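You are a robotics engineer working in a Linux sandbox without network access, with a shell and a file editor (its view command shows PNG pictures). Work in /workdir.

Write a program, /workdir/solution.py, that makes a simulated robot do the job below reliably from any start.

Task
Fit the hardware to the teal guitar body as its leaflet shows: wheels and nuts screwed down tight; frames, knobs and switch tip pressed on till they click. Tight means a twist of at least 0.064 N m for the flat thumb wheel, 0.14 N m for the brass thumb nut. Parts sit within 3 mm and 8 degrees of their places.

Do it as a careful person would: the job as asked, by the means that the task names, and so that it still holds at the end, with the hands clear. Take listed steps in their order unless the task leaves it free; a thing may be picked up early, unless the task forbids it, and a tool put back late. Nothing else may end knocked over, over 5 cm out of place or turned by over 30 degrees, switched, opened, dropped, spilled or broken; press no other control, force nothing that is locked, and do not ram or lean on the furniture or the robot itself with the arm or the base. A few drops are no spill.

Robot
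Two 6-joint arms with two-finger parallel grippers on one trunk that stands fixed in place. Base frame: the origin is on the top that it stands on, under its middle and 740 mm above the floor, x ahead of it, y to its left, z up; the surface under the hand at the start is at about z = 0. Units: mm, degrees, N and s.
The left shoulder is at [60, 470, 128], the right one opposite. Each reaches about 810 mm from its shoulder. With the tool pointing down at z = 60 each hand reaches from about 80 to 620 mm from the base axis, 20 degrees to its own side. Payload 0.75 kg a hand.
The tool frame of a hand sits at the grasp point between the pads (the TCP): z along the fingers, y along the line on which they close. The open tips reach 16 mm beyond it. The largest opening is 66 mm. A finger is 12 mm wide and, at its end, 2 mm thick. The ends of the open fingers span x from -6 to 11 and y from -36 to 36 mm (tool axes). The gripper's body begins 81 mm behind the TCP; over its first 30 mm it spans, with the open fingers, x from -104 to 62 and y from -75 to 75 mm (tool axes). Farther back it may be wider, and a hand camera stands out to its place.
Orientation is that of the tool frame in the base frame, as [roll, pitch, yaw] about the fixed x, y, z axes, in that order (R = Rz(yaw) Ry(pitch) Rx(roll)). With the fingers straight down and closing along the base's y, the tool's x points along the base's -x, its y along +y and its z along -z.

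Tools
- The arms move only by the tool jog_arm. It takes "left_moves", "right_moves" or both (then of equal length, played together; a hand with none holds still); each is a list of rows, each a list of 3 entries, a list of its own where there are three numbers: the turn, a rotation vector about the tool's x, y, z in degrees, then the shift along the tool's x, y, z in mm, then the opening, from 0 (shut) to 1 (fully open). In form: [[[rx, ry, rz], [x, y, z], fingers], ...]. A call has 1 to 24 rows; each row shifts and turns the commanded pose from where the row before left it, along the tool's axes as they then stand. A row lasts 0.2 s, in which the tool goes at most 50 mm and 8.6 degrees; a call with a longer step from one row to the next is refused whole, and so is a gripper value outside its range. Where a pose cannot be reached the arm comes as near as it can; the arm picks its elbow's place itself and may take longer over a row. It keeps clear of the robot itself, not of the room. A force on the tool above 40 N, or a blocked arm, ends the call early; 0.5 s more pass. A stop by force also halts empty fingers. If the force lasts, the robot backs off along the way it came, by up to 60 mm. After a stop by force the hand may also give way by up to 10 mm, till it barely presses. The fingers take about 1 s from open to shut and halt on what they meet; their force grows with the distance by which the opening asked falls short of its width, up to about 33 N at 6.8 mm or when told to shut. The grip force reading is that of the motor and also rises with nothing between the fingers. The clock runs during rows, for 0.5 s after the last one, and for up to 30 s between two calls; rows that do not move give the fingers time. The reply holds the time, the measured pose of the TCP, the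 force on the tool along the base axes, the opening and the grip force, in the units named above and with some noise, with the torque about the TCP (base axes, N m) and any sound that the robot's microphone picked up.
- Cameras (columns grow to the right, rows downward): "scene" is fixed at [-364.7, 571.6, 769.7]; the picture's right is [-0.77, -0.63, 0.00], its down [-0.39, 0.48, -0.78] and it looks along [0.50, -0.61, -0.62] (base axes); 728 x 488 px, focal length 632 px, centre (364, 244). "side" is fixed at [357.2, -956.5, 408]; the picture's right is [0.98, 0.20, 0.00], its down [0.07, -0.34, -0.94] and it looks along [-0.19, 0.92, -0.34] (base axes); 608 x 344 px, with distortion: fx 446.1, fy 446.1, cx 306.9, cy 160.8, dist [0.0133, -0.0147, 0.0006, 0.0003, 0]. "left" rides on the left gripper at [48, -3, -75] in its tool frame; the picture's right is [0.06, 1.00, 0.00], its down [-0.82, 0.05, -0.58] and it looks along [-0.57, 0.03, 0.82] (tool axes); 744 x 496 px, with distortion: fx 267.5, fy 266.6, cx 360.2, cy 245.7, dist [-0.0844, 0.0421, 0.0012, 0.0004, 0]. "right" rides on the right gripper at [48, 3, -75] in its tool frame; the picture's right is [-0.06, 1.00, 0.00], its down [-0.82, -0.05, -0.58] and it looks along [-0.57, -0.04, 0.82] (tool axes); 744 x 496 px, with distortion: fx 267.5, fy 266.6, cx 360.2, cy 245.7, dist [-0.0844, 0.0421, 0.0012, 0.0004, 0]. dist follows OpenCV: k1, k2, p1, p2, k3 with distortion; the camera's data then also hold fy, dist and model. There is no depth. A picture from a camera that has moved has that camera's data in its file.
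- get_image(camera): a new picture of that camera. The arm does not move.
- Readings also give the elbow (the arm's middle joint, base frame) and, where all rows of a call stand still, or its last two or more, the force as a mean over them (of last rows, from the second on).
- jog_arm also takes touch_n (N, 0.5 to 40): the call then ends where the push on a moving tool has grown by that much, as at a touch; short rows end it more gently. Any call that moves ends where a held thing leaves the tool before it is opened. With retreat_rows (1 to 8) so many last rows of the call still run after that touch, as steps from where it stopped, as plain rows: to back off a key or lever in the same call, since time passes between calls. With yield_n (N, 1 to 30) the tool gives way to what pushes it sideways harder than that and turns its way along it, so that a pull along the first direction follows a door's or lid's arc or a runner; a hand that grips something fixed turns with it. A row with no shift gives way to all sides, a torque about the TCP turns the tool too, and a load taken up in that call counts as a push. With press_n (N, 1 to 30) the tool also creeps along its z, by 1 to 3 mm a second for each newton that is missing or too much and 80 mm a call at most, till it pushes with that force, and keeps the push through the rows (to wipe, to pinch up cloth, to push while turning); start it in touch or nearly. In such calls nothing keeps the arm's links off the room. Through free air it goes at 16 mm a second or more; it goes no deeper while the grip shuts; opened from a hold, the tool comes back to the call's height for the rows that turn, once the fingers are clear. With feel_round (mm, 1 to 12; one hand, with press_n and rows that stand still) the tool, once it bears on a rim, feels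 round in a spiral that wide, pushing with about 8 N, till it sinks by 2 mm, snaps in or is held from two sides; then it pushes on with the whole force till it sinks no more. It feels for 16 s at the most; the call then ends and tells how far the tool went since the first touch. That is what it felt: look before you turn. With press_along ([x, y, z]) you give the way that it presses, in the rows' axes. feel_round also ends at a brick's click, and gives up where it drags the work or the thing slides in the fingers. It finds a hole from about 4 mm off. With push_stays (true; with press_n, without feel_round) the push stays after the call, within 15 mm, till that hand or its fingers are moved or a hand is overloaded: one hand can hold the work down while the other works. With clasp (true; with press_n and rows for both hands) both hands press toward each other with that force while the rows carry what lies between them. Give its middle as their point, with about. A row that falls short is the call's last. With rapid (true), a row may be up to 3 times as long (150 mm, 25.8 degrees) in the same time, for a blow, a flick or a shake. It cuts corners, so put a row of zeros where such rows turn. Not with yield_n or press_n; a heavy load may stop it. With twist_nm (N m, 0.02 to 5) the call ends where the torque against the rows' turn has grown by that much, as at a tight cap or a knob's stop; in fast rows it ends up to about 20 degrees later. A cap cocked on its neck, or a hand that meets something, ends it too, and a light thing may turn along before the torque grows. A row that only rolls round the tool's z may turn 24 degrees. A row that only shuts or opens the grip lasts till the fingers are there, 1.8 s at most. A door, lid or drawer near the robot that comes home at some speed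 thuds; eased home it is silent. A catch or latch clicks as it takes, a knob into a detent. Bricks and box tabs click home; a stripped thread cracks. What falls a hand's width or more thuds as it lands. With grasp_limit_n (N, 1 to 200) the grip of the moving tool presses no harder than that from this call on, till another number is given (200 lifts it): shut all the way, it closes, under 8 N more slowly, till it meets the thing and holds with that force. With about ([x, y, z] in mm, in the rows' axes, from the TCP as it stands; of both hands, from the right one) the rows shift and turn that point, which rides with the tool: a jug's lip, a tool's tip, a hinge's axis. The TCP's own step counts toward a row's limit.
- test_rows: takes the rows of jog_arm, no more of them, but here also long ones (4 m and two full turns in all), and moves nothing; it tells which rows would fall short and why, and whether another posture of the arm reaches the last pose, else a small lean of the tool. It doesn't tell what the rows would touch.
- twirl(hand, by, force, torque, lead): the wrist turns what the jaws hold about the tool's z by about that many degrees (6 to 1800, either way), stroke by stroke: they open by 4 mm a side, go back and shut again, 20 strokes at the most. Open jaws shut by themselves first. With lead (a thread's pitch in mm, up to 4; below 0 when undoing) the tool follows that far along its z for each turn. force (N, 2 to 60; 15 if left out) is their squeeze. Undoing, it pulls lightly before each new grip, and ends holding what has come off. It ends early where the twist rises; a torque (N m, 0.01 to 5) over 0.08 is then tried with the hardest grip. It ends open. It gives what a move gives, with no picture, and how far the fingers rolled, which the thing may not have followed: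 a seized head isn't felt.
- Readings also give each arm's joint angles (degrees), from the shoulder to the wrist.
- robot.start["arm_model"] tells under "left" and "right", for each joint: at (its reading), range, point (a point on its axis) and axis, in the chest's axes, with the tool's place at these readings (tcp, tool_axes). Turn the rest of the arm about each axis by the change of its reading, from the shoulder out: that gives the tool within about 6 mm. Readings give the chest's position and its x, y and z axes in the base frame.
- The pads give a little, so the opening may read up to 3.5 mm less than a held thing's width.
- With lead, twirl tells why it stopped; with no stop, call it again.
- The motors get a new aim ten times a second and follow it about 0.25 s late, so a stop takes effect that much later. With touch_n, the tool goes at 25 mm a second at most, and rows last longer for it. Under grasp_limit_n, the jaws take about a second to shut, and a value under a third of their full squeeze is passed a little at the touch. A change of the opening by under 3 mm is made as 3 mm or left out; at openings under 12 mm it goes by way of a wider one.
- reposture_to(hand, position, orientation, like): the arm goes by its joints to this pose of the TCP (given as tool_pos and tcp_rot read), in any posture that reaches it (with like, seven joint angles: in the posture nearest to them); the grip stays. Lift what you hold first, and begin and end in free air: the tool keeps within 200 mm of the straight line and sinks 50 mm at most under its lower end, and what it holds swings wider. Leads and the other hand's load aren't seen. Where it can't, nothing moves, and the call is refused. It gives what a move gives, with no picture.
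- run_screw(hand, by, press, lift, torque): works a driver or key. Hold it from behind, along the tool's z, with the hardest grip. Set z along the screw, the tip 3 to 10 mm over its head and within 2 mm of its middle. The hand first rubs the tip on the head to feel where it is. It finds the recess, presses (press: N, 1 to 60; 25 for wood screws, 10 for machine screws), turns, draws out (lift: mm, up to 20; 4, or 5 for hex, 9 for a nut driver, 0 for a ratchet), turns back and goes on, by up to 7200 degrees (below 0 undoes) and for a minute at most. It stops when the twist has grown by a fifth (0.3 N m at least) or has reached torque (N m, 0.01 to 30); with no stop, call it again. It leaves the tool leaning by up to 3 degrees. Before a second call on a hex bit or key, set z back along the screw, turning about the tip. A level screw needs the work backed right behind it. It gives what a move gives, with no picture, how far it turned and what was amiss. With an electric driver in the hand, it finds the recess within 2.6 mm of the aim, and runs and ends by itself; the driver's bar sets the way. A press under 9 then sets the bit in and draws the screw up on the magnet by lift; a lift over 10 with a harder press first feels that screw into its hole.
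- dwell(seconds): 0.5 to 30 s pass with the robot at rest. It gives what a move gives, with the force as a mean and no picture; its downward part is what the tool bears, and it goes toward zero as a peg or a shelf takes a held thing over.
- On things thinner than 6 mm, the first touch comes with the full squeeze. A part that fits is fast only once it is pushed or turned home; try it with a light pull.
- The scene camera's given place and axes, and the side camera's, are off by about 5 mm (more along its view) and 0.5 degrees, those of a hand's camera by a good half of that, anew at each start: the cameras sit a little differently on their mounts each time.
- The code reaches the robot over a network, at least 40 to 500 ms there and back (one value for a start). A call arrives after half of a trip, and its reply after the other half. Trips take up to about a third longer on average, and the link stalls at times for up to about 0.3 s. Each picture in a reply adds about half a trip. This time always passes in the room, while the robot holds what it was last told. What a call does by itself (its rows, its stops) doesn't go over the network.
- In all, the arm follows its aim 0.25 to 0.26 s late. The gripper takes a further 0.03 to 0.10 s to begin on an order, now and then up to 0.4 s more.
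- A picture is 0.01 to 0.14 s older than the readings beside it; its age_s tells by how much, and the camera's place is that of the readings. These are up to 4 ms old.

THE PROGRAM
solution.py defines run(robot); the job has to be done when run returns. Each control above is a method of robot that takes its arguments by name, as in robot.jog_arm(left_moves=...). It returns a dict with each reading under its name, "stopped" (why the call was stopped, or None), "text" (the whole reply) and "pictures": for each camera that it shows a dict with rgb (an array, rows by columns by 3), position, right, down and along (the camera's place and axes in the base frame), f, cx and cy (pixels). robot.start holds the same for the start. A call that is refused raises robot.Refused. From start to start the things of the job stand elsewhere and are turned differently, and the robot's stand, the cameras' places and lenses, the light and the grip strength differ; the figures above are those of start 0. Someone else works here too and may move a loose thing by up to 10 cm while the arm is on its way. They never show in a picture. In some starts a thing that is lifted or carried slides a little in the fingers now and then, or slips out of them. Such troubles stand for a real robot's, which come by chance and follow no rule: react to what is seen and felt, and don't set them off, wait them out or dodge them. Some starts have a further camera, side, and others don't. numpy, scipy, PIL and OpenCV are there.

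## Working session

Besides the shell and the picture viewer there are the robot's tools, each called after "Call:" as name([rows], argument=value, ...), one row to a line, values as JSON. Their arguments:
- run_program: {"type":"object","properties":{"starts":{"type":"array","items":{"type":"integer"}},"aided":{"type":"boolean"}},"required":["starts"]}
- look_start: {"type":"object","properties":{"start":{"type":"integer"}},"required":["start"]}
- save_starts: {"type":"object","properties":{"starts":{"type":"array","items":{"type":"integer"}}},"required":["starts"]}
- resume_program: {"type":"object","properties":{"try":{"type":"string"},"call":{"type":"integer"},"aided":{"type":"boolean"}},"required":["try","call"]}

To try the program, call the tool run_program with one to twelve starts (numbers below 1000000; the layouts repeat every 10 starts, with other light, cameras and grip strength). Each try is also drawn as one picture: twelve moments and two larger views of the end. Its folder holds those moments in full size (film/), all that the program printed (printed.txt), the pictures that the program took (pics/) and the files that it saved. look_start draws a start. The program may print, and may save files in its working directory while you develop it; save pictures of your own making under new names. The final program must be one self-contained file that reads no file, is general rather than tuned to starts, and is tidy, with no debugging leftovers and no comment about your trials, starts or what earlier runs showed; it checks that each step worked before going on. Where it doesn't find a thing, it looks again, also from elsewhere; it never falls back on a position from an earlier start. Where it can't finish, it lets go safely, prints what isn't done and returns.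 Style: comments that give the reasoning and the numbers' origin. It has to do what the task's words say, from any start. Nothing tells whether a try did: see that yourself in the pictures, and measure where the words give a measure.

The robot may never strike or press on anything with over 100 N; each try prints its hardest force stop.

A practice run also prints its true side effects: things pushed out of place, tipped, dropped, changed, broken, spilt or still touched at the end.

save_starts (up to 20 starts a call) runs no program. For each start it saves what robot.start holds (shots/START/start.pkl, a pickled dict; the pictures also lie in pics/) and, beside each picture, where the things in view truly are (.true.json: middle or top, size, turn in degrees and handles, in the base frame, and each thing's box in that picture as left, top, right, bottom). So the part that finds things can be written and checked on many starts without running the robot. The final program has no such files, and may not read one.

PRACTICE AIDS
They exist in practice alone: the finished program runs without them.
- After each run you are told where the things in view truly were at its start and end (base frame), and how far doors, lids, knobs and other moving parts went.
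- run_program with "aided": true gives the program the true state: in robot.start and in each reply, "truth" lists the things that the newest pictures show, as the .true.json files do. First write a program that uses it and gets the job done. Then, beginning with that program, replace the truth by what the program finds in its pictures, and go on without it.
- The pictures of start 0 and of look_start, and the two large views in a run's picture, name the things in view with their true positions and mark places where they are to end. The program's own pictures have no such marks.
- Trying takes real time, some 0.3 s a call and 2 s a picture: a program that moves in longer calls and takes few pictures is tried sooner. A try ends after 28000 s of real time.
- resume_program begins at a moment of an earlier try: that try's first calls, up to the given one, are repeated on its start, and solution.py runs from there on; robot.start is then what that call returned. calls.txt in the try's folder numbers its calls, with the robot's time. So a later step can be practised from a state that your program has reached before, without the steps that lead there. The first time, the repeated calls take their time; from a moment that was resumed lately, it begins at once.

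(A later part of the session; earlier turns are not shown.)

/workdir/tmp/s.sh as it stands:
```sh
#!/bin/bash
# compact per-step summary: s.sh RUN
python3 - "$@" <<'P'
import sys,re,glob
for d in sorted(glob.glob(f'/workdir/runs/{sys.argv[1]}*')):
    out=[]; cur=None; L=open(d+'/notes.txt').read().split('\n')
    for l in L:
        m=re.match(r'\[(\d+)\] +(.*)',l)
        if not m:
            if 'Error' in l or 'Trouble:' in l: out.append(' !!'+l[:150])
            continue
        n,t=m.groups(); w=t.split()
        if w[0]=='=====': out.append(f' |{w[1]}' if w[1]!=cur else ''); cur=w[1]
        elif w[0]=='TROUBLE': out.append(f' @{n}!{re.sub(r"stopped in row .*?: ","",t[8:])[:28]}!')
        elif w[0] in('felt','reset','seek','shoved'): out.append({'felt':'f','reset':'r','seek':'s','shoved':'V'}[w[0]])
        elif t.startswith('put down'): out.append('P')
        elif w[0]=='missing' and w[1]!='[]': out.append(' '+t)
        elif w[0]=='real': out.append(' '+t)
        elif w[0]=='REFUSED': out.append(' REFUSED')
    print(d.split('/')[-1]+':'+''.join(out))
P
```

Call:
run_program(starts=[64,75,80,81,82,83,87,89], aided=true)

```text
start 64: the program ran to its end; ended at 1631 s after 1111 calls; force stops 0; side effects: none; picture: runs/026_start64/film.png
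truly, at the start (base frame, mm): silver pickup middle [112.0, 203.0, 17.0], turned 78.0 degrees; black pickup middle [263.0, 373.0, 17.0], turned -59.0 degrees; silver bridge middle [294.0, -290.0, 7.0], turned -63.0 degrees; black tailpiece middle [551.0, -361.0, 6.0], turned 5.0 degrees; black switch ring middle [479.0, 267.0, 16.0], turned -116.0 degrees; white pickguard middle [524.0, 362.0, 16.0], turned -116.0 degrees; cream pickup frame middle [354.0, 309.0, 5.0], turned 6.0 degrees; cream pickup frame middle [218.0, 280.0, 5.0], turned 65.0 degrees; flat thumb wheel middle [381.0, -333.0, 15.0], turned -91.0 degrees; brass thumb nut middle [206.0, -387.0, 6.0], turned 111.0 degrees; flat thumb wheel middle [436.0, -333.0, 15.0], turned -91.0 degrees; brass thumb nut middle [437.0, -433.0, 12.0], turned 139.0 degrees; gold guitar knob middle [118.0, -204.0, 8.0], turned 89.0 degrees; gold guitar knob middle [45.0, -307.0, 8.0], turned 28.0 degrees; black guitar knob middle [311.0, -416.0, 8.0], turned 12.0 degrees; black guitar knob middle [152.0, -317.0, 8.0], turned 23.0 degrees
truly, at the end (base frame, mm): silver pickup middle [338.0, 26.0, 41.0], turned -91.0 degrees; black pickup middle [337.0, -61.0, 41.0], turned 89.0 degrees; silver bridge middle [336.0, -106.0, 59.0], turned -91.0 degrees; black tailpiece middle [335.0, -155.0, 51.0], turned 89.0 degrees; black switch ring middle [430.0, 95.0, 44.0], turned 138.0 degrees; white pickguard middle [263.0, 42.0, 51.0], turned -92.0 degrees; cream pickup frame middle [337.0, -61.0, 47.0], turned -91.0 degrees; cream pickup frame middle [339.0, 26.0, 47.0], turned 90.0 degrees; flat thumb wheel middle [373.0, -107.0, 49.0], turned -69.0 degrees; brass thumb nut middle [377.0, -155.0, 63.0], turned 105.0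 degrees; flat thumb wheel middle [299.0, -106.0, 49.0], turned -55.0 degrees; brass thumb nut middle [295.0, -154.0, 63.0], turned 122.0 degrees; gold guitar knob middle [247.0, -49.0, 52.0], turned 135.0 degrees; gold guitar knob middle [227.0, -94.0, 52.0], turned 72.0 degrees; black guitar knob middle [229.0, -143.0, 52.0], turned 85.0 degrees; black guitar knob middle [252.0, -189.0, 52.0], turned 22.0 degrees

start 75: the program ran to its end; ended at 2094 s after 1529 calls; force stops 0; side effects: none; picture: runs/026_start75/film.png
truly, at the start (base frame, mm): silver pickup middle [330.0, 239.0, 17.0], turned -125.0 degrees; black pickup middle [316.0, 393.0, 17.0], turned -52.0 degrees; silver bridge middle [131.0, -138.0, 7.0], turned 157.0 degrees; black tailpiece middle [515.0, -398.0, 6.0], turned 144.0 degrees; black switch ring middle [438.0, 228.0, 16.0], turned -88.0 degrees; white pickguard middle [433.0, 333.0, 16.0], turned -88.0 degrees; cream pickup frame middle [585.0, 360.0, 5.0], turned -134.0 degrees; cream pickup frame middle [147.0, 273.0, 5.0], turned 6.0 degrees; flat thumb wheel middle [365.0, -305.0, 15.0], turned -90.0 degrees; brass thumb nut middle [333.0, -441.0, 10.0], turned 66.0 degrees; flat thumb wheel middle [420.0, -305.0, 15.0], turned -90.0 degrees; brass thumb nut middle [523.0, -179.0, 6.0], turned -91.0 degrees; gold guitar knob middle [221.0, -373.0, 8.0], turned 99.0 degrees; gold guitar knob middle [154.0, -292.0, 8.0], turned 107.0 degrees; black guitar knob middle [213.0, -268.0, 8.0], turned -172.0 degrees; black guitar knob middle [261.0, -317.0, 8.0], turned 140.0 degrees
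truly, at the end (base frame, mm): silver pickup middle [339.0, 26.0, 41.0], turned -91.0 degrees; black pickup middle [337.0, -60.0, 41.0], turned 90.0 degrees; silver bridge middle [336.0, -107.0, 59.0], turned 89.0 degrees; black tailpiece middle [336.0, -155.0, 51.0], turned 89.0 degrees; black switch ring middle [431.0, 94.0, 44.0], turned -44.0 degrees; white pickguard middle [263.0, 41.0, 51.0], turned -91.0 degrees; cream pickup frame middle [337.0, -60.0, 47.0], turned -89.0 degrees; cream pickup frame middle [339.0, 26.0, 47.0], turned 89.0 degrees; flat thumb wheel middle [373.0, -107.0, 49.0], turned -70.0 degrees; brass thumb nut middle [295.0, -153.0, 63.0], turned 95.0 degrees; flat thumb wheel middle [299.0, -105.0, 49.0], turned -52.0 degrees; brass thumb nut middle [377.0, -155.0, 63.0], turned 49.0 degrees; gold guitar knob middle [221.0, -373.0, 8.0], turned 99.0 degrees; gold guitar knob middle [154.0, -292.0, 8.0], turned 107.0 degrees; black guitar knob middle [213.0, -268.0, 8.0], turned -172.0 degrees; black guitar knob middle [261.0, -317.0, 8.0], turned 140.0 degrees
Stopped at the switch tip: it is not between the fingers.
Not fitted: switch tip, black knob, black knob, gold knob, gold knob

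start 80: the program ran to its end; ended at 1728 s after 1245 calls; force stops 0; side effects: none; picture: runs/026_start80/film.png
truly, at the start (base frame, mm): silver pickup middle [85.0, 195.0, 17.0], turned 68.0 degrees; black pickup middle [299.0, 230.0, 17.0], turned -29.0 degrees; silver bridge middle [535.0, -346.0, 7.0], turned 93.0 degrees; black tailpiece middle [76.0, -309.0, 6.0], turned -106.0 degrees; black switch ring middle [432.0, 236.0, 16.0], turned -91.0 degrees; white pickguard middle [432.0, 341.0, 16.0], turned -91.0 degrees; cream pickup frame middle [195.0, 278.0, 5.0], turned -61.0 degrees; cream pickup frame middle [315.0, 327.0, 5.0], turned -68.0 degrees; flat thumb wheel middle [363.0, -299.0, 15.0], turned -94.0 degrees; brass thumb nut middle [266.0, -422.0, 6.0], turned -98.0 degrees; flat thumb wheel middle [418.0, -302.0, 15.0], turned -94.0 degrees; brass thumb nut middle [332.0, -426.0, 12.0], turned 137.0 degrees; gold guitar knob middle [191.0, -454.0, 8.0], turned -104.0 degrees; gold guitar knob middle [245.0, -258.0, 8.0], turned -179.0 degrees; black guitar knob middle [138.0, -103.0, 8.0], turned 57.0 degrees; black guitar knob middle [520.0, -270.0, 8.0], turned 73.0 degrees
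truly, at the end (base frame, mm): silver pickup middle [339.0, 26.0, 41.0], turned -90.0 degrees; black pickup middle [338.0, -60.0, 41.0], turned -90.0 degrees; silver bridge middle [338.0, -106.0, 59.0], turned 89.0 degrees; black tailpiece middle [338.0, -154.0, 51.0], turned -91.0 degrees; black switch ring middle [430.0, 95.0, 44.0], turned -46.0 degrees; white pickguard middle [264.0, 42.0, 51.0], turned -90.0 degrees; cream pickup frame middle [338.0, -60.0, 47.0], turned 90.0 degrees; cream pickup frame middle [339.0, 26.0, 47.0], turned -90.0 degrees; flat thumb wheel middle [375.0, -106.0, 49.0], turned -76.0 degrees; brass thumb nut middle [378.0, -154.0, 63.0], turned -87.0 degrees; flat thumb wheel middle [301.0, -105.0, 49.0], turned -64.0 degrees; brass thumb nut middle [296.0, -153.0, 63.0], turned 163.0 degrees; gold guitar knob middle [228.0, -94.0, 52.0], turned -16.0 degrees; gold guitar knob middle [248.0, -49.0, 52.0], turned -180.0 degrees; black guitar knob middle [254.0, -189.0, 52.0], turned 174.0 degrees; black guitar knob middle [230.0, -143.0, 52.0], turned 101.0 degrees

start 81: the program ran to its end; ended at 1628 s after 1126 calls; force stops 0; side effects: none; picture: runs/026_start81/film.png
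truly, at the start (base frame, mm): silver pickup middle [317.0, 229.0, 17.0], turned -28.0 degrees; black pickup middle [203.0, 268.0, 17.0], turned -9.0 degrees; silver bridge middle [135.0, -20.0, 7.0], turned 168.0 degrees; black tailpiece middle [255.0, -274.0, 6.0], turned -74.0 degrees; black switch ring middle [450.0, 240.0, 16.0], turned -90.0 degrees; white pickguard middle [448.0, 345.0, 16.0], turned -90.0 degrees; cream pickup frame middle [558.0, 315.0, 5.0], turned 170.0 degrees; cream pickup frame middle [293.0, 336.0, 5.0], turned -142.0 degrees; flat thumb wheel middle [355.0, -311.0, 15.0], turned -92.0 degrees; brass thumb nut middle [544.0, -246.0, 6.0], turned -36.0 degrees; flat thumb wheel middle [410.0, -313.0, 15.0], turned -92.0 degrees; brass thumb nut middle [72.0, -254.0, 6.0], turned 99.0 degrees; gold guitar knob middle [604.0, -350.0, 8.0], turned -155.0 degrees; gold guitar knob middle [47.0, -192.0, 8.0], turned -124.0 degrees; black guitar knob middle [133.0, -267.0, 8.0], turned -155.0 degrees; black guitar knob middle [521.0, -364.0, 8.0], turned -93.0 degrees
truly, at the end (base frame, mm): silver pickup middle [339.0, 27.0, 41.0], turned 90.0 degrees; black pickup middle [339.0, -58.0, 41.0], turned -90.0 degrees; silver bridge middle [339.0, -105.0, 59.0], turned -90.0 degrees; black tailpiece middle [338.0, -153.0, 51.0], turned 90.0 degrees; black switch ring middle [429.0, 98.0, 44.0], turned -44.0 degrees; white pickguard middle [264.0, 42.0, 51.0], turned -91.0 degrees; cream pickup frame middle [339.0, -58.0, 47.0], turned -89.0 degrees; cream pickup frame middle [340.0, 28.0, 47.0], turned -90.0 degrees; flat thumb wheel middle [376.0, -105.0, 49.0], turned -70.0 degrees; brass thumb nut middle [380.0, -153.0, 63.0],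 turned 82.0 degrees; flat thumb wheel middle [302.0, -104.0, 49.0], turned -55.0 degrees; brass thumb nut middle [298.0, -152.0, 63.0], turned 139.0 degrees; gold guitar knob middle [249.0, -48.0, 52.0], turned 42.0 degrees; gold guitar knob middle [229.0, -94.0, 52.0], turned -47.0 degrees; black guitar knob middle [256.0, -188.0, 52.0], turned -155.0 degrees; black guitar knob middle [232.0, -143.0, 52.0], turned -47.0 degrees

start 82: the program ran to its end; ended at 1831 s after 1229 calls; force stops 0; side effects: none; picture: runs/026_start82/film.png
truly, at the start (base frame, mm): silver pickup middle [120.0, 267.0, 17.0], turned -97.0 degrees; black pickup middle [390.0, 264.0, 17.0], turned 2.0 degrees; silver bridge middle [71.0, -316.0, 7.0], turned -71.0 degrees; black tailpiece middle [250.0, -329.0, 6.0], turned -86.0 degrees; black switch ring middle [496.0, 251.0, 16.0], turned -88.0 degrees; white pickguard middle [489.0, 356.0, 16.0], turned -88.0 degrees; cream pickup frame middle [109.0, -3.0, 5.0], turned -113.0 degrees; cream pickup frame middle [276.0, 237.0, 5.0], turned -67.0 degrees; flat thumb wheel middle [365.0, -305.0, 15.0], turned -90.0 degrees; brass thumb nut middle [328.0, -373.0, 6.0], turned 16.0 degrees; flat thumb wheel middle [420.0, -305.0, 15.0], turned -90.0 degrees; brass thumb nut middle [180.0, -263.0, 6.0], turned -74.0 degrees; gold guitar knob middle [521.0, -454.0, 8.0], turned 127.0 degrees; gold guitar knob middle [136.0, -186.0, 8.0], turned -154.0 degrees; black guitar knob middle [545.0, -348.0, 8.0], turned 35.0 degrees; black guitar knob middle [183.0, -383.0, 8.0], turned 148.0 degrees
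truly, at the end (base frame, mm): silver pickup middle [339.0, 25.0, 41.0], turned -91.0 degrees; black pickup middle [336.0, -60.0, 41.0], turned -91.0 degrees; silver bridge middle [335.0, -107.0, 59.0], turned -91.0 degrees; black tailpiece middle [335.0, -155.0, 51.0], turned -91.0 degrees; black switch ring middle [429.0, 94.0, 44.0], turned -43.0 degrees; white pickguard middle [263.0, 41.0, 51.0], turned -92.0 degrees; cream pickup frame middle [336.0, -61.0, 47.0], turned -91.0 degrees; cream pickup frame middle [339.0, 24.0, 47.0], turned -91.0 degrees; flat thumb wheel middle [372.0, -107.0, 49.0], turned -69.0 degrees; brass thumb nut middle [375.0, -156.0, 63.0], turned 54.0 degrees; flat thumb wheel middle [298.0, -106.0, 49.0], turned -52.0 degrees; brass thumb nut middle [293.0, -154.0, 63.0], turned -94.0 degrees; gold guitar knob middle [247.0, -49.0, 52.0], turned -160.0 degrees; gold guitar knob middle [226.0, -94.0, 52.0], turned -36.0 degrees; black guitar knob middle [227.0, -143.0, 52.0], turned 78.0 degrees; black guitar knob middle [250.0, -189.0, 52.0], turned 161.0 degrees

start 83: the program ran to its end; ended at 1546 s after 1112 calls; force stops 0; side effects: none; picture: runs/026_start83/film.png
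truly, at the start (base frame, mm): silver pickup middle [136.0, 221.0, 17.0], turned -84.0 degrees; black pickup middle [259.0, 302.0, 17.0], turned -7.0 degrees; silver bridge middle [537.0, -322.0, 7.0], turned -69.0 degrees; black tailpiece middle [242.0, -353.0, 6.0], turned -96.0 degrees; black switch ring middle [434.0, 235.0, 16.0], turned -93.0 degrees; white pickguard middle [438.0, 340.0, 16.0], turned -93.0 degrees; cream pickup frame middle [345.0, 242.0, 5.0], turned -91.0 degrees; cream pickup frame middle [566.0, 279.0, 5.0], turned 84.0 degrees; flat thumb wheel middle [365.0, -305.0, 15.0], turned -90.0 degrees; brass thumb nut middle [283.0, -399.0, 6.0], turned 103.0 degrees; flat thumb wheel middle [420.0, -305.0, 15.0], turned -90.0 degrees; brass thumb nut middle [231.0, -453.0, 6.0], turned 74.0 degrees; gold guitar knob middle [133.0, -142.0, 8.0], turned 61.0 degrees; gold guitar knob middle [291.0, -302.0, 8.0], turned -88.0 degrees; black guitar knob middle [9.0, -281.0, 8.0], turned -73.0 degrees; black guitar knob middle [36.0, -175.0, 8.0], turned -143.0 degrees
truly, at the end (base frame, mm): silver pickup middle [338.0, 27.0, 41.0], turned -91.0 degrees; black pickup middle [338.0, -60.0, 41.0], turned -91.0 degrees; silver bridge middle [335.0, -106.0, 59.0], turned -91.0 degrees; black tailpiece middle [335.0, -154.0, 51.0], turned -92.0 degrees; black switch ring middle [429.0, 95.0, 44.0], turned -50.0 degrees; white pickguard middle [263.0, 42.0, 51.0], turned -91.0 degrees; cream pickup frame middle [338.0, 26.0, 47.0], turned -91.0 degrees; cream pickup frame middle [337.0, -60.0, 47.0], turned 89.0 degrees; flat thumb wheel middle [373.0, -107.0, 49.0], turned -66.0 degrees; brass thumb nut middle [294.0, -153.0, 63.0], turned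 125.0 degrees; flat thumb wheel middle [299.0, -105.0, 49.0], turned -51.0 degrees; brass thumb nut middle [376.0, -155.0, 63.0], turned 90.0 degrees; gold guitar knob middle [226.0, -94.0, 52.0], turned 149.0 degrees; gold guitar knob middle [247.0, -48.0, 52.0], turned -59.0 degrees; black guitar knob middle [252.0, -189.0, 52.0], turned -43.0 degrees; black guitar knob middle [229.0, -143.0, 52.0], turned -98.0 degrees

start 87: the program ran to its end; ended at 1836 s after 1150 calls; force stops 0; side effects: none; picture: runs/026_start87/film.png
truly, at the start (base frame, mm): silver pickup middle [244.0, 285.0, 17.0], turned -107.0 degrees; black pickup middle [29.0, 142.0, 17.0], turned -146.0 degrees; silver bridge middle [254.0, -284.0, 7.0], turned -100.0 degrees; black tailpiece middle [256.0, -332.0, 6.0], turned -89.0 degrees; black switch ring middle [454.0, 262.0, 16.0], turned -96.0 degrees; white pickguard middle [463.0, 366.0, 16.0], turned -96.0 degrees; cream pickup frame middle [352.0, 229.0, 5.0], turned -86.0 degrees; cream pickup frame middle [336.0, 322.0, 5.0], turned -174.0 degrees; flat thumb wheel middle [377.0, -333.0, 15.0], turned -80.0 degrees; brass thumb nut middle [72.0, -223.0, 6.0], turned 127.0 degrees; flat thumb wheel middle [431.0, -324.0, 15.0], turned -80.0 degrees; brass thumb nut middle [423.0, -447.0, 12.0], turned -120.0 degrees; gold guitar knob middle [546.0, -351.0, 8.0], turned -14.0 degrees; gold guitar knob middle [268.0, -444.0, 8.0], turned -33.0 degrees; black guitar knob middle [151.0, -120.0, 8.0], turned 11.0 degrees; black guitar knob middle [188.0, -380.0, 8.0], turned -100.0 degrees
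truly, at the end (base frame, mm): silver pickup middle [340.0, 26.0, 41.0], turned -90.0 degrees; black pickup middle [338.0, -59.0, 41.0], turned 91.0 degrees; silver bridge middle [338.0, -106.0, 59.0], turned -90.0 degrees; black tailpiece middle [337.0, -154.0, 51.0], turned -90.0 degrees; black switch ring middle [429.0, 97.0, 44.0], turned -51.0 degrees; white pickguard middle [264.0, 42.0, 51.0], turned -91.0 degrees; cream pickup frame middle [339.0, -59.0, 47.0], turned 92.0 degrees; cream pickup frame middle [339.0, 27.0, 47.0], turned -90.0 degrees; flat thumb wheel middle [375.0, -106.0, 49.0], turned -69.0 degrees; brass thumb nut middle [379.0, -154.0, 63.0], turned -171.0 degrees; flat thumb wheel middle [301.0, -105.0, 49.0], turned -53.0 degrees; brass thumb nut middle [297.0, -153.0, 63.0], turned -70.0 degrees; gold guitar knob middle [249.0, -49.0, 52.0], turned 59.0 degrees; gold guitar knob middle [228.0, -95.0, 52.0], turned 27.0 degrees; black guitar knob middle [231.0, -144.0, 52.0], turned 74.0 degrees; black guitar knob middle [255.0, -189.0, 52.0], turned -68.0 degrees

start 89: the program ran to its end; ended at 1838 s after 1703 calls; force stops 0; side effects: none; picture: runs/026_start89/film.png
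truly, at the start (base frame, mm): silver pickup middle [64.0, 274.0, 17.0], turned 21.0 degrees; black pickup middle [87.0, 90.0, 17.0], turned -35.0 degrees; silver bridge middle [501.0, -380.0, 7.0], turned 24.0 degrees; black tailpiece middle [116.0, -132.0, 6.0], turned 70.0 degrees; black switch ring middle [504.0, 257.0, 16.0], turned -111.0 degrees; white pickguard middle [540.0, 356.0, 16.0], turned -111.0 degrees; cream pickup frame middle [289.0, 254.0, 5.0], turned 94.0 degrees; cream pickup frame middle [240.0, 384.0, 5.0], turned 112.0 degrees; flat thumb wheel middle [334.0, -330.0, 15.0], turned -94.0 degrees; brass thumb nut middle [319.0, -426.0, 12.0], turned 142.0 degrees; flat thumb wheel middle [388.0, -333.0, 15.0], turned -94.0 degrees; brass thumb nut middle [386.0, -266.0, 6.0], turned -103.0 degrees; gold guitar knob middle [257.0, -292.0, 8.0], turned -178.0 degrees; gold guitar knob middle [303.0, -266.0, 8.0], turned -24.0 degrees; black guitar knob middle [478.0, -459.0, 8.0], turned -63.0 degrees; black guitar knob middle [140.0, -280.0, 8.0], turned -59.0 degrees
truly, at the end (base frame, mm): silver pickup middle [340.0, 28.0, 41.0], turned 90.0 degrees; black pickup middle [339.0, -58.0, 41.0], turned 91.0 degrees; silver bridge middle [339.0, -105.0, 59.0], turned 90.0 degrees; black tailpiece middle [339.0, -153.0, 51.0], turned 90.0 degrees; black switch ring middle [429.0, 97.0, 44.0], turned 144.0 degrees; white pickguard middle [264.0, 42.0, 51.0], turned -90.0 degrees; cream pickup frame middle [340.0, 28.0, 47.0], turned 90.0 degrees; cream pickup frame middle [339.0, -58.0, 47.0], turned -88.0 degrees; flat thumb wheel middle [302.0, -104.0, 49.0], turned -55.0 degrees; brass thumb nut middle [380.0, -153.0, 63.0], turned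 -144.0 degrees; flat thumb wheel middle [376.0, -105.0, 49.0], turned -69.0 degrees; brass thumb nut middle [298.0, -152.0, 63.0], turned -106.0 degrees; gold guitar knob middle [249.0, -48.0, 52.0], turned -162.0 degrees; gold guitar knob middle [229.0, -94.0, 52.0], turned -31.0 degrees; black guitar knob middle [232.0, -143.0, 52.0], turned 41.0 degrees; black guitar knob middle [256.0, -188.0, 52.0], turned -14.0 degrees
```

```bash
cd /workdir; tmp/s.sh 026; awk '/===== 12/{p=1} /===== 13/{p=0} p' runs/026_start75/notes.txt | grep -v "cand\|rack" | cut -c1-190 | head -150
```

```text
026_start64: |0 |1 |2 |3 @284!it did not click! |4 |5P @407!it has turned in the fingers! |6 |7 |8 |9 |10f |11f |12PssP |13 |14 |15 |16ssP real 1211 cpu 97
026_start75: |0 |1 |2 |3 |4 |5 |6 |7Vs |8s |9P |10f |11 |12PPPsss @1010!it lies where no hand can ta!ssssss @1281!it is not between the finger!ss @1323!it lies where no hand can ta!sss @1463!it is not between the finger!s @1494!it is not between the finger!s @1524!it is not between the finger! real 1442 cpu 233
026_start80: |0 |1 |2 |3 @278!it did not click! |4 |5f |6Vs |7 |8 |9 |10f |11 |12PPssPsss @1026!it could not be got into a h! @1043!it is not between the finger!ss |13 |14 |15 |16 real 1292 cpu 152
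026_start81: |0 |1 |2 |3 |4 |5 |6 |7Vs |8P |9P |10 |11f |12PPPssf |13 |14 |15 |16Pf real 1234 cpu 111
026_start82: |0 |1s |2 |3P |4 |5 |6 |7 |8 |9 |10 |11 |12PPPss @898!it is not between the finger!s @927!it is not between the finger!ssss @1023!it is not between the finger!s @1052!it is not between the finger!ss |13f |14 |15f |16f real 1321 cpu 158
026_start83: |0 |1 |2 |3 @278!it did not click! |4 |5 |6s |7f |8 |9 |10rf |11 |12VsPPP |13P |14P |15f |16 real 1176 cpu 91
026_start87: |0 |1Vs |2 |3 |4 |5 |6 |7f |8 |9P |10f |11 |12PPPssrf @984!it did not go onto its place!rf @999!it did not go onto its place! |13f |14f |15 |16 real 1315 cpu 104
026_start89: |0Vs @172!the held thing left the tool!s |1 |2 |3 |4 |5 |6 |7 |8 |9 |10 |11 |12r @828!the arm cannot get there!sssss @1243!it lies where no hand can ta!sssVsPssP |13s |14ss |15 |16 @1681!it did not go onto its place! real 1388 cpu 167
[873] ===== 12 switch tip  
[874] plan switch tip right 21.1 (81.5 -294.4 6.2|90.0 -0.0 -58.4) tool (77.3 -297.0 18.4|-0.0 15.0 31.6) regrip (160.5 -0.0 6.3|90.0 0.0 -90.0)
[877] spot (-0.70 -1.10 0.44|-0.01 7.19 0.00) z -1.2 1.22 35 
[879] spot (0.37 -0.24 -0.02|-0.05 0.54 0.00) z -1.4 0.98 36 
[882] at grip [ 0.28 -0.4   0.84]
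[883] shut 11.5 [ 0.01 -0.9   0.55]
[885] in hand (-0.08 0.01 -0.23|0.00 -0.76 -0.02) 0.7 20 w 11.5
[887] in hand (-0.16 -0.03 -0.04|0.02 0.03 -0.03) 0.7 20 w 11.5
[891]     lower 7.0 [ 1.54 -1.32  0.07] [0.5 1.4 2.3]
[893]     lower 7.0 [ 1.91 -0.79 -2.33] [-1.5   2.76 11.48]
[895]     lower 7.0 [ 0.21  0.1  -2.3 ] [-3.53 -3.27  9.64]
[895] put down (160.5 -0.0 6.3|90.0 0.0 -90.0) sunk 2.3
[899]   < test_rows left hand would fall short: row 10, 11, 12, 13 (row 10: the arm would meet the other arm; short by 15.0 mm and 0.0 degrees; no clear posture reaches the last pose from he
[899] plan switch tip left 15.6 (162.6 -0.7 6.3|90.0 0.0 -90.0) tool (157.7 -0.7 18.4|0.0 15.0 -0.0) regrip (330.0 229.5 6.3|90.0 0.0 180.0)
[902] spot (7.49 -0.60 7.28|0.08 -89.61 0.08) z -0.6 0.94 35 
[904] plan switch tip left 0.9 (155.3 -8.2 5.7|90.1 0.0 -179.6) tool (161.3 2.4 18.4|-0.0 15.0 0.4) shove (175.3 51.8 5.7|90.1 0.0 -179.6)
[906] spot (-5.59 0.12 7.77|-0.02 91.76 -0.14) z -0.5 1.01 35 
[907] plan switch tip left 15.7 (160.9 -0.4 5.8|90.1 0.0 -87.8) tool (155.9 -0.6 18.4|0.0 14.9 2.2) regrip (330.0 229.5 6.3|90.0 0.0 180.0)
[909] spot (1.62 0.19 -0.02|-0.01 -3.06 0.00) z -0.3 1.12 36 
[911] spot (-1.75 0.26 0.20|0.01 2.91 -0.00) z -0.1 1.02 36 
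[915] at grip [-1.29 -0.01 -0.81]
[916] shut 11.2 [-1.4   0.31 -1.11]
[918] in hand (0.14 -0.03 -0.55|0.01 -6.56 -0.02) 0.93 15 w 11.2
[920] in hand (-0.09 0.00 -0.25|0.01 0.27 -0.02) 1.0 15 w 11.2
[924]     lower 6.8 [-0.58 -0.69  0.69] [ 0.8 -1.7  6.9]
[926]     lower 6.8 [-0.54 -0.5  -0.32] [ 1.52  0.76 12.13]
[926] put down (330.0 229.5 6.3|90.0 0.0 180.0) sunk 0.3
[930] plan switch tip left 11.2 (329.5 229.0 6.3|90.0 0.0 180.0) tool (329.5 247.4 19.0|0.0 -50.0 -90.0) regrip (270.0 300.0 0.0|0.0 0.0 -135.0)
[932] spot (2.59 -2.95 1.88|-0.59 -1.11 -0.01) z -2.9 0.91 47 
[934] spot (-0.26 -0.51 -0.95|-0.21 0.71 0.01) z -3.5 1.09 48 
[939] at grip [-0.78 -0.26  0.84]
[940] shut 11.5 [-3.16 -0.68  0.83]
[942] in hand (-0.58 -0.06 -2.58|0.10 0.87 0.06) 0.96 26 w 11.5
[945] in hand (0.07 -0.08 -0.05|0.04 0.55 0.01) 0.73 26 w 11.5
[949]     lower 6.3 [ 0.4  -0.06  1.89] [-0.4 -0.6  7.2]
[951]     lower 6.3 [ 0.4  -0.16  1.59] [-2.44  1.54 12.44]
[951] put down (270.0 300.0 0.0|0.0 0.0 -135.0) sunk -1.6
[955] plan switch tip left 0.3 (270.4 299.8 0.0|0.0 0.0 -135.0) tool (273.0 298.3 23.2|-0.0 0.0 -30.0) fit 
[957] spot (-0.91 -1.26 -0.03|0.01 -0.03 0.00) z -0.0 0.76 45 
[959] spot (-0.04 -0.07 -0.13|0.00 0.00 -0.00) z -0.2 0.74 46 
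[974] seek switch tip [] 
[989] seek switch tip ['(345.1 47.1 64.3|90.0 0.0 -91.9)'] 
[990] plan switch tip left 11.3 (345.1 47.1 64.3|90.0 0.0 -91.9) tool (324.0 47.8 73.9|-0.0 40.0 178.1) regrip (390.0 240.0 0.0|0.0 0.0 -90.0)
[993] spot (12.94 0.27 15.80|-0.02 -87.13 -0.02) z 57.7 0.66 35 
[1009] seek switch tip ['(363.5 -125.5 48.3|90.0 0.0 -91.5)'] 
[1010] TROUBLE it lies where no hand can take it
[1012] ===== 12 switch tip  
[1029] seek switch tip [] 
[1044] seek switch tip [] 
[1139] seek switch tip ['(292.5 -44.3 58.2|90.0 -0.0 -2.6)'] 
[1140] plan switch tip left 17.5 (292.5 -44.3 58.2|90.0 -0.0 -2.6) tool (289.1 -51.1 73.0|-15.1 4.8 86.1) regrip (400.5 240.0 6.3|90.0 0.0 -90.0)
[1142] spot (2.90 -0.84 2.17|-0.30 -1.20 -0.00) z 51.9 0.65 41 
[1159] seek switch tip [] 
[1174] seek switch tip [] 
[1269] seek switch tip ['(295.1 42.2 58.3|90.0 0.0 -1.1)'] 
[1271] plan switch tip left 0.6 (295.1 42.2 58.3|90.0 0.0 -1.1) tool (298.0 31.6 73.0|0.0 -0.0 -1.1) shove (255.1 42.2 58.3|90.0 0.0 -1.1)
[1273] spot (0.69 -0.29 -1.93|-0.00 -2.48 0.00) z 51.7 0.77 35 
[1275] spot (0.36 -0.70 -0.46|0.04 1.85 -0.00) z 51.0 0.77 35 
[1280] at grip [-0.55 -0.41 -1.13]
[1281] TROUBLE it is not between the fingers
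[1285] ===== 12 switch tip  
[1300] seek switch tip ['(295.3 1.8 58.2|90.0 -0.0 179.4)'] 
[1302] plan switch tip left 0.6 (295.3 1.8 58.2|90.0 -0.0 179.4) tool (300.5 12.2 69.7|0.0 10.0 -0.6) shove (275.3 -38.2 58.2|90.0 -0.0 179.4)
[1304] spot (-0.79 -1.12 18.43|-0.00 177.89 0.03) z 50.8 0.87 35 
[1306] plan switch tip left 0.9 (296.3 20.2 57.1|90.0 0.0 -2.8) tool (297.8 9.6 72.7|0.0 -5.0 -2.8) shove (256.3 40.2 57.1|90.0 0.0 -2.8)
[1308] spot (-0.43 -0.56 0.04|-0.01 0.39 -0.00) z 50.3 0.63 35 
[1323] seek switch tip ['(343.4 -121.6 48.2|90.0 0.0 89.4)'] 
[1323] TROUBLE it lies where no hand can take it
[1325] ===== 12 switch tip  
[1342] seek switch tip [] 
[1357] seek switch tip [] 
[1452] seek switch tip ['(294.7 41.3 58.3|90.0 -0.0 0.2)'] 
[1454] plan switch tip left 0.6 (294.7 41.3 58.3|90.0 -0.0 0.2) tool (297.8 30.8 73.0|0.0 -0.0 0.2) shove (254.7 41.3 58.3|90.0 -0.0 0.2)
[1456] spot (1.40 0.37 -2.48|0.02 -3.14 0.00) z 52.3 0.82 34 
[1458] spot (-0.46 -0.22 -0.25|-0.00 2.62 0.00) z 52.1 0.8 35 
[1462] at grip [-0.09 -0.86 -0.36]
[1463] TROUBLE it is not between the fingers
[1467] ===== 12 switch tip  
[1482] seek switch tip ['(295.8 44.1 58.2|90.0 0.0 -2.1)'] 
[1484] plan switch tip left 0.6 (295.8 44.1 58.2|90.0 0.0 -2.1) tool (298.4 33.5 73.0|-0.0 -0.0 -2.1) shove (255.8 44.1 58.2|90.0 0.0 -2.1)
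[1486] spot (0.40 0.41 -0.32|0.00 -0.25 -0.00) z 52.4 0.8 35 
[1488] spot (-0.40 0.14 -0.10|0.02 2.70 -0.00) z 52.5 0.84 35 
[1493] at grip [ 0.56 -0.46  1.38]
[1494] TROUBLE it is not between the fingers
[1498] ===== 12 switch tip  
[1513] seek switch tip ['(295.8 44.0 58.3|90.0 -0.0 -2.3)'] 
[1515] plan switch tip left 0.6 (295.8 44.0 58.3|90.0 -0.0 -2.3) tool (298.4 33.4 73.0|-0.0 -0.0 -2.3) shove (255.8 44.0 58.3|90.0 -0.0 -2.3)
[1517] spot (0.32 0.32 -0.20|0.02 0.50 0.00) z 52.3 0.91 35 
[1519] spot (-0.61 0.10 -0.02|0.04 0.33 -0.00) z 52.4 0.84 35 
[1523] at grip [ 0.29 -1.12 -0.08]
[1524] TROUBLE it is not between the fingers
[1529] real 1442 cpu 233
```

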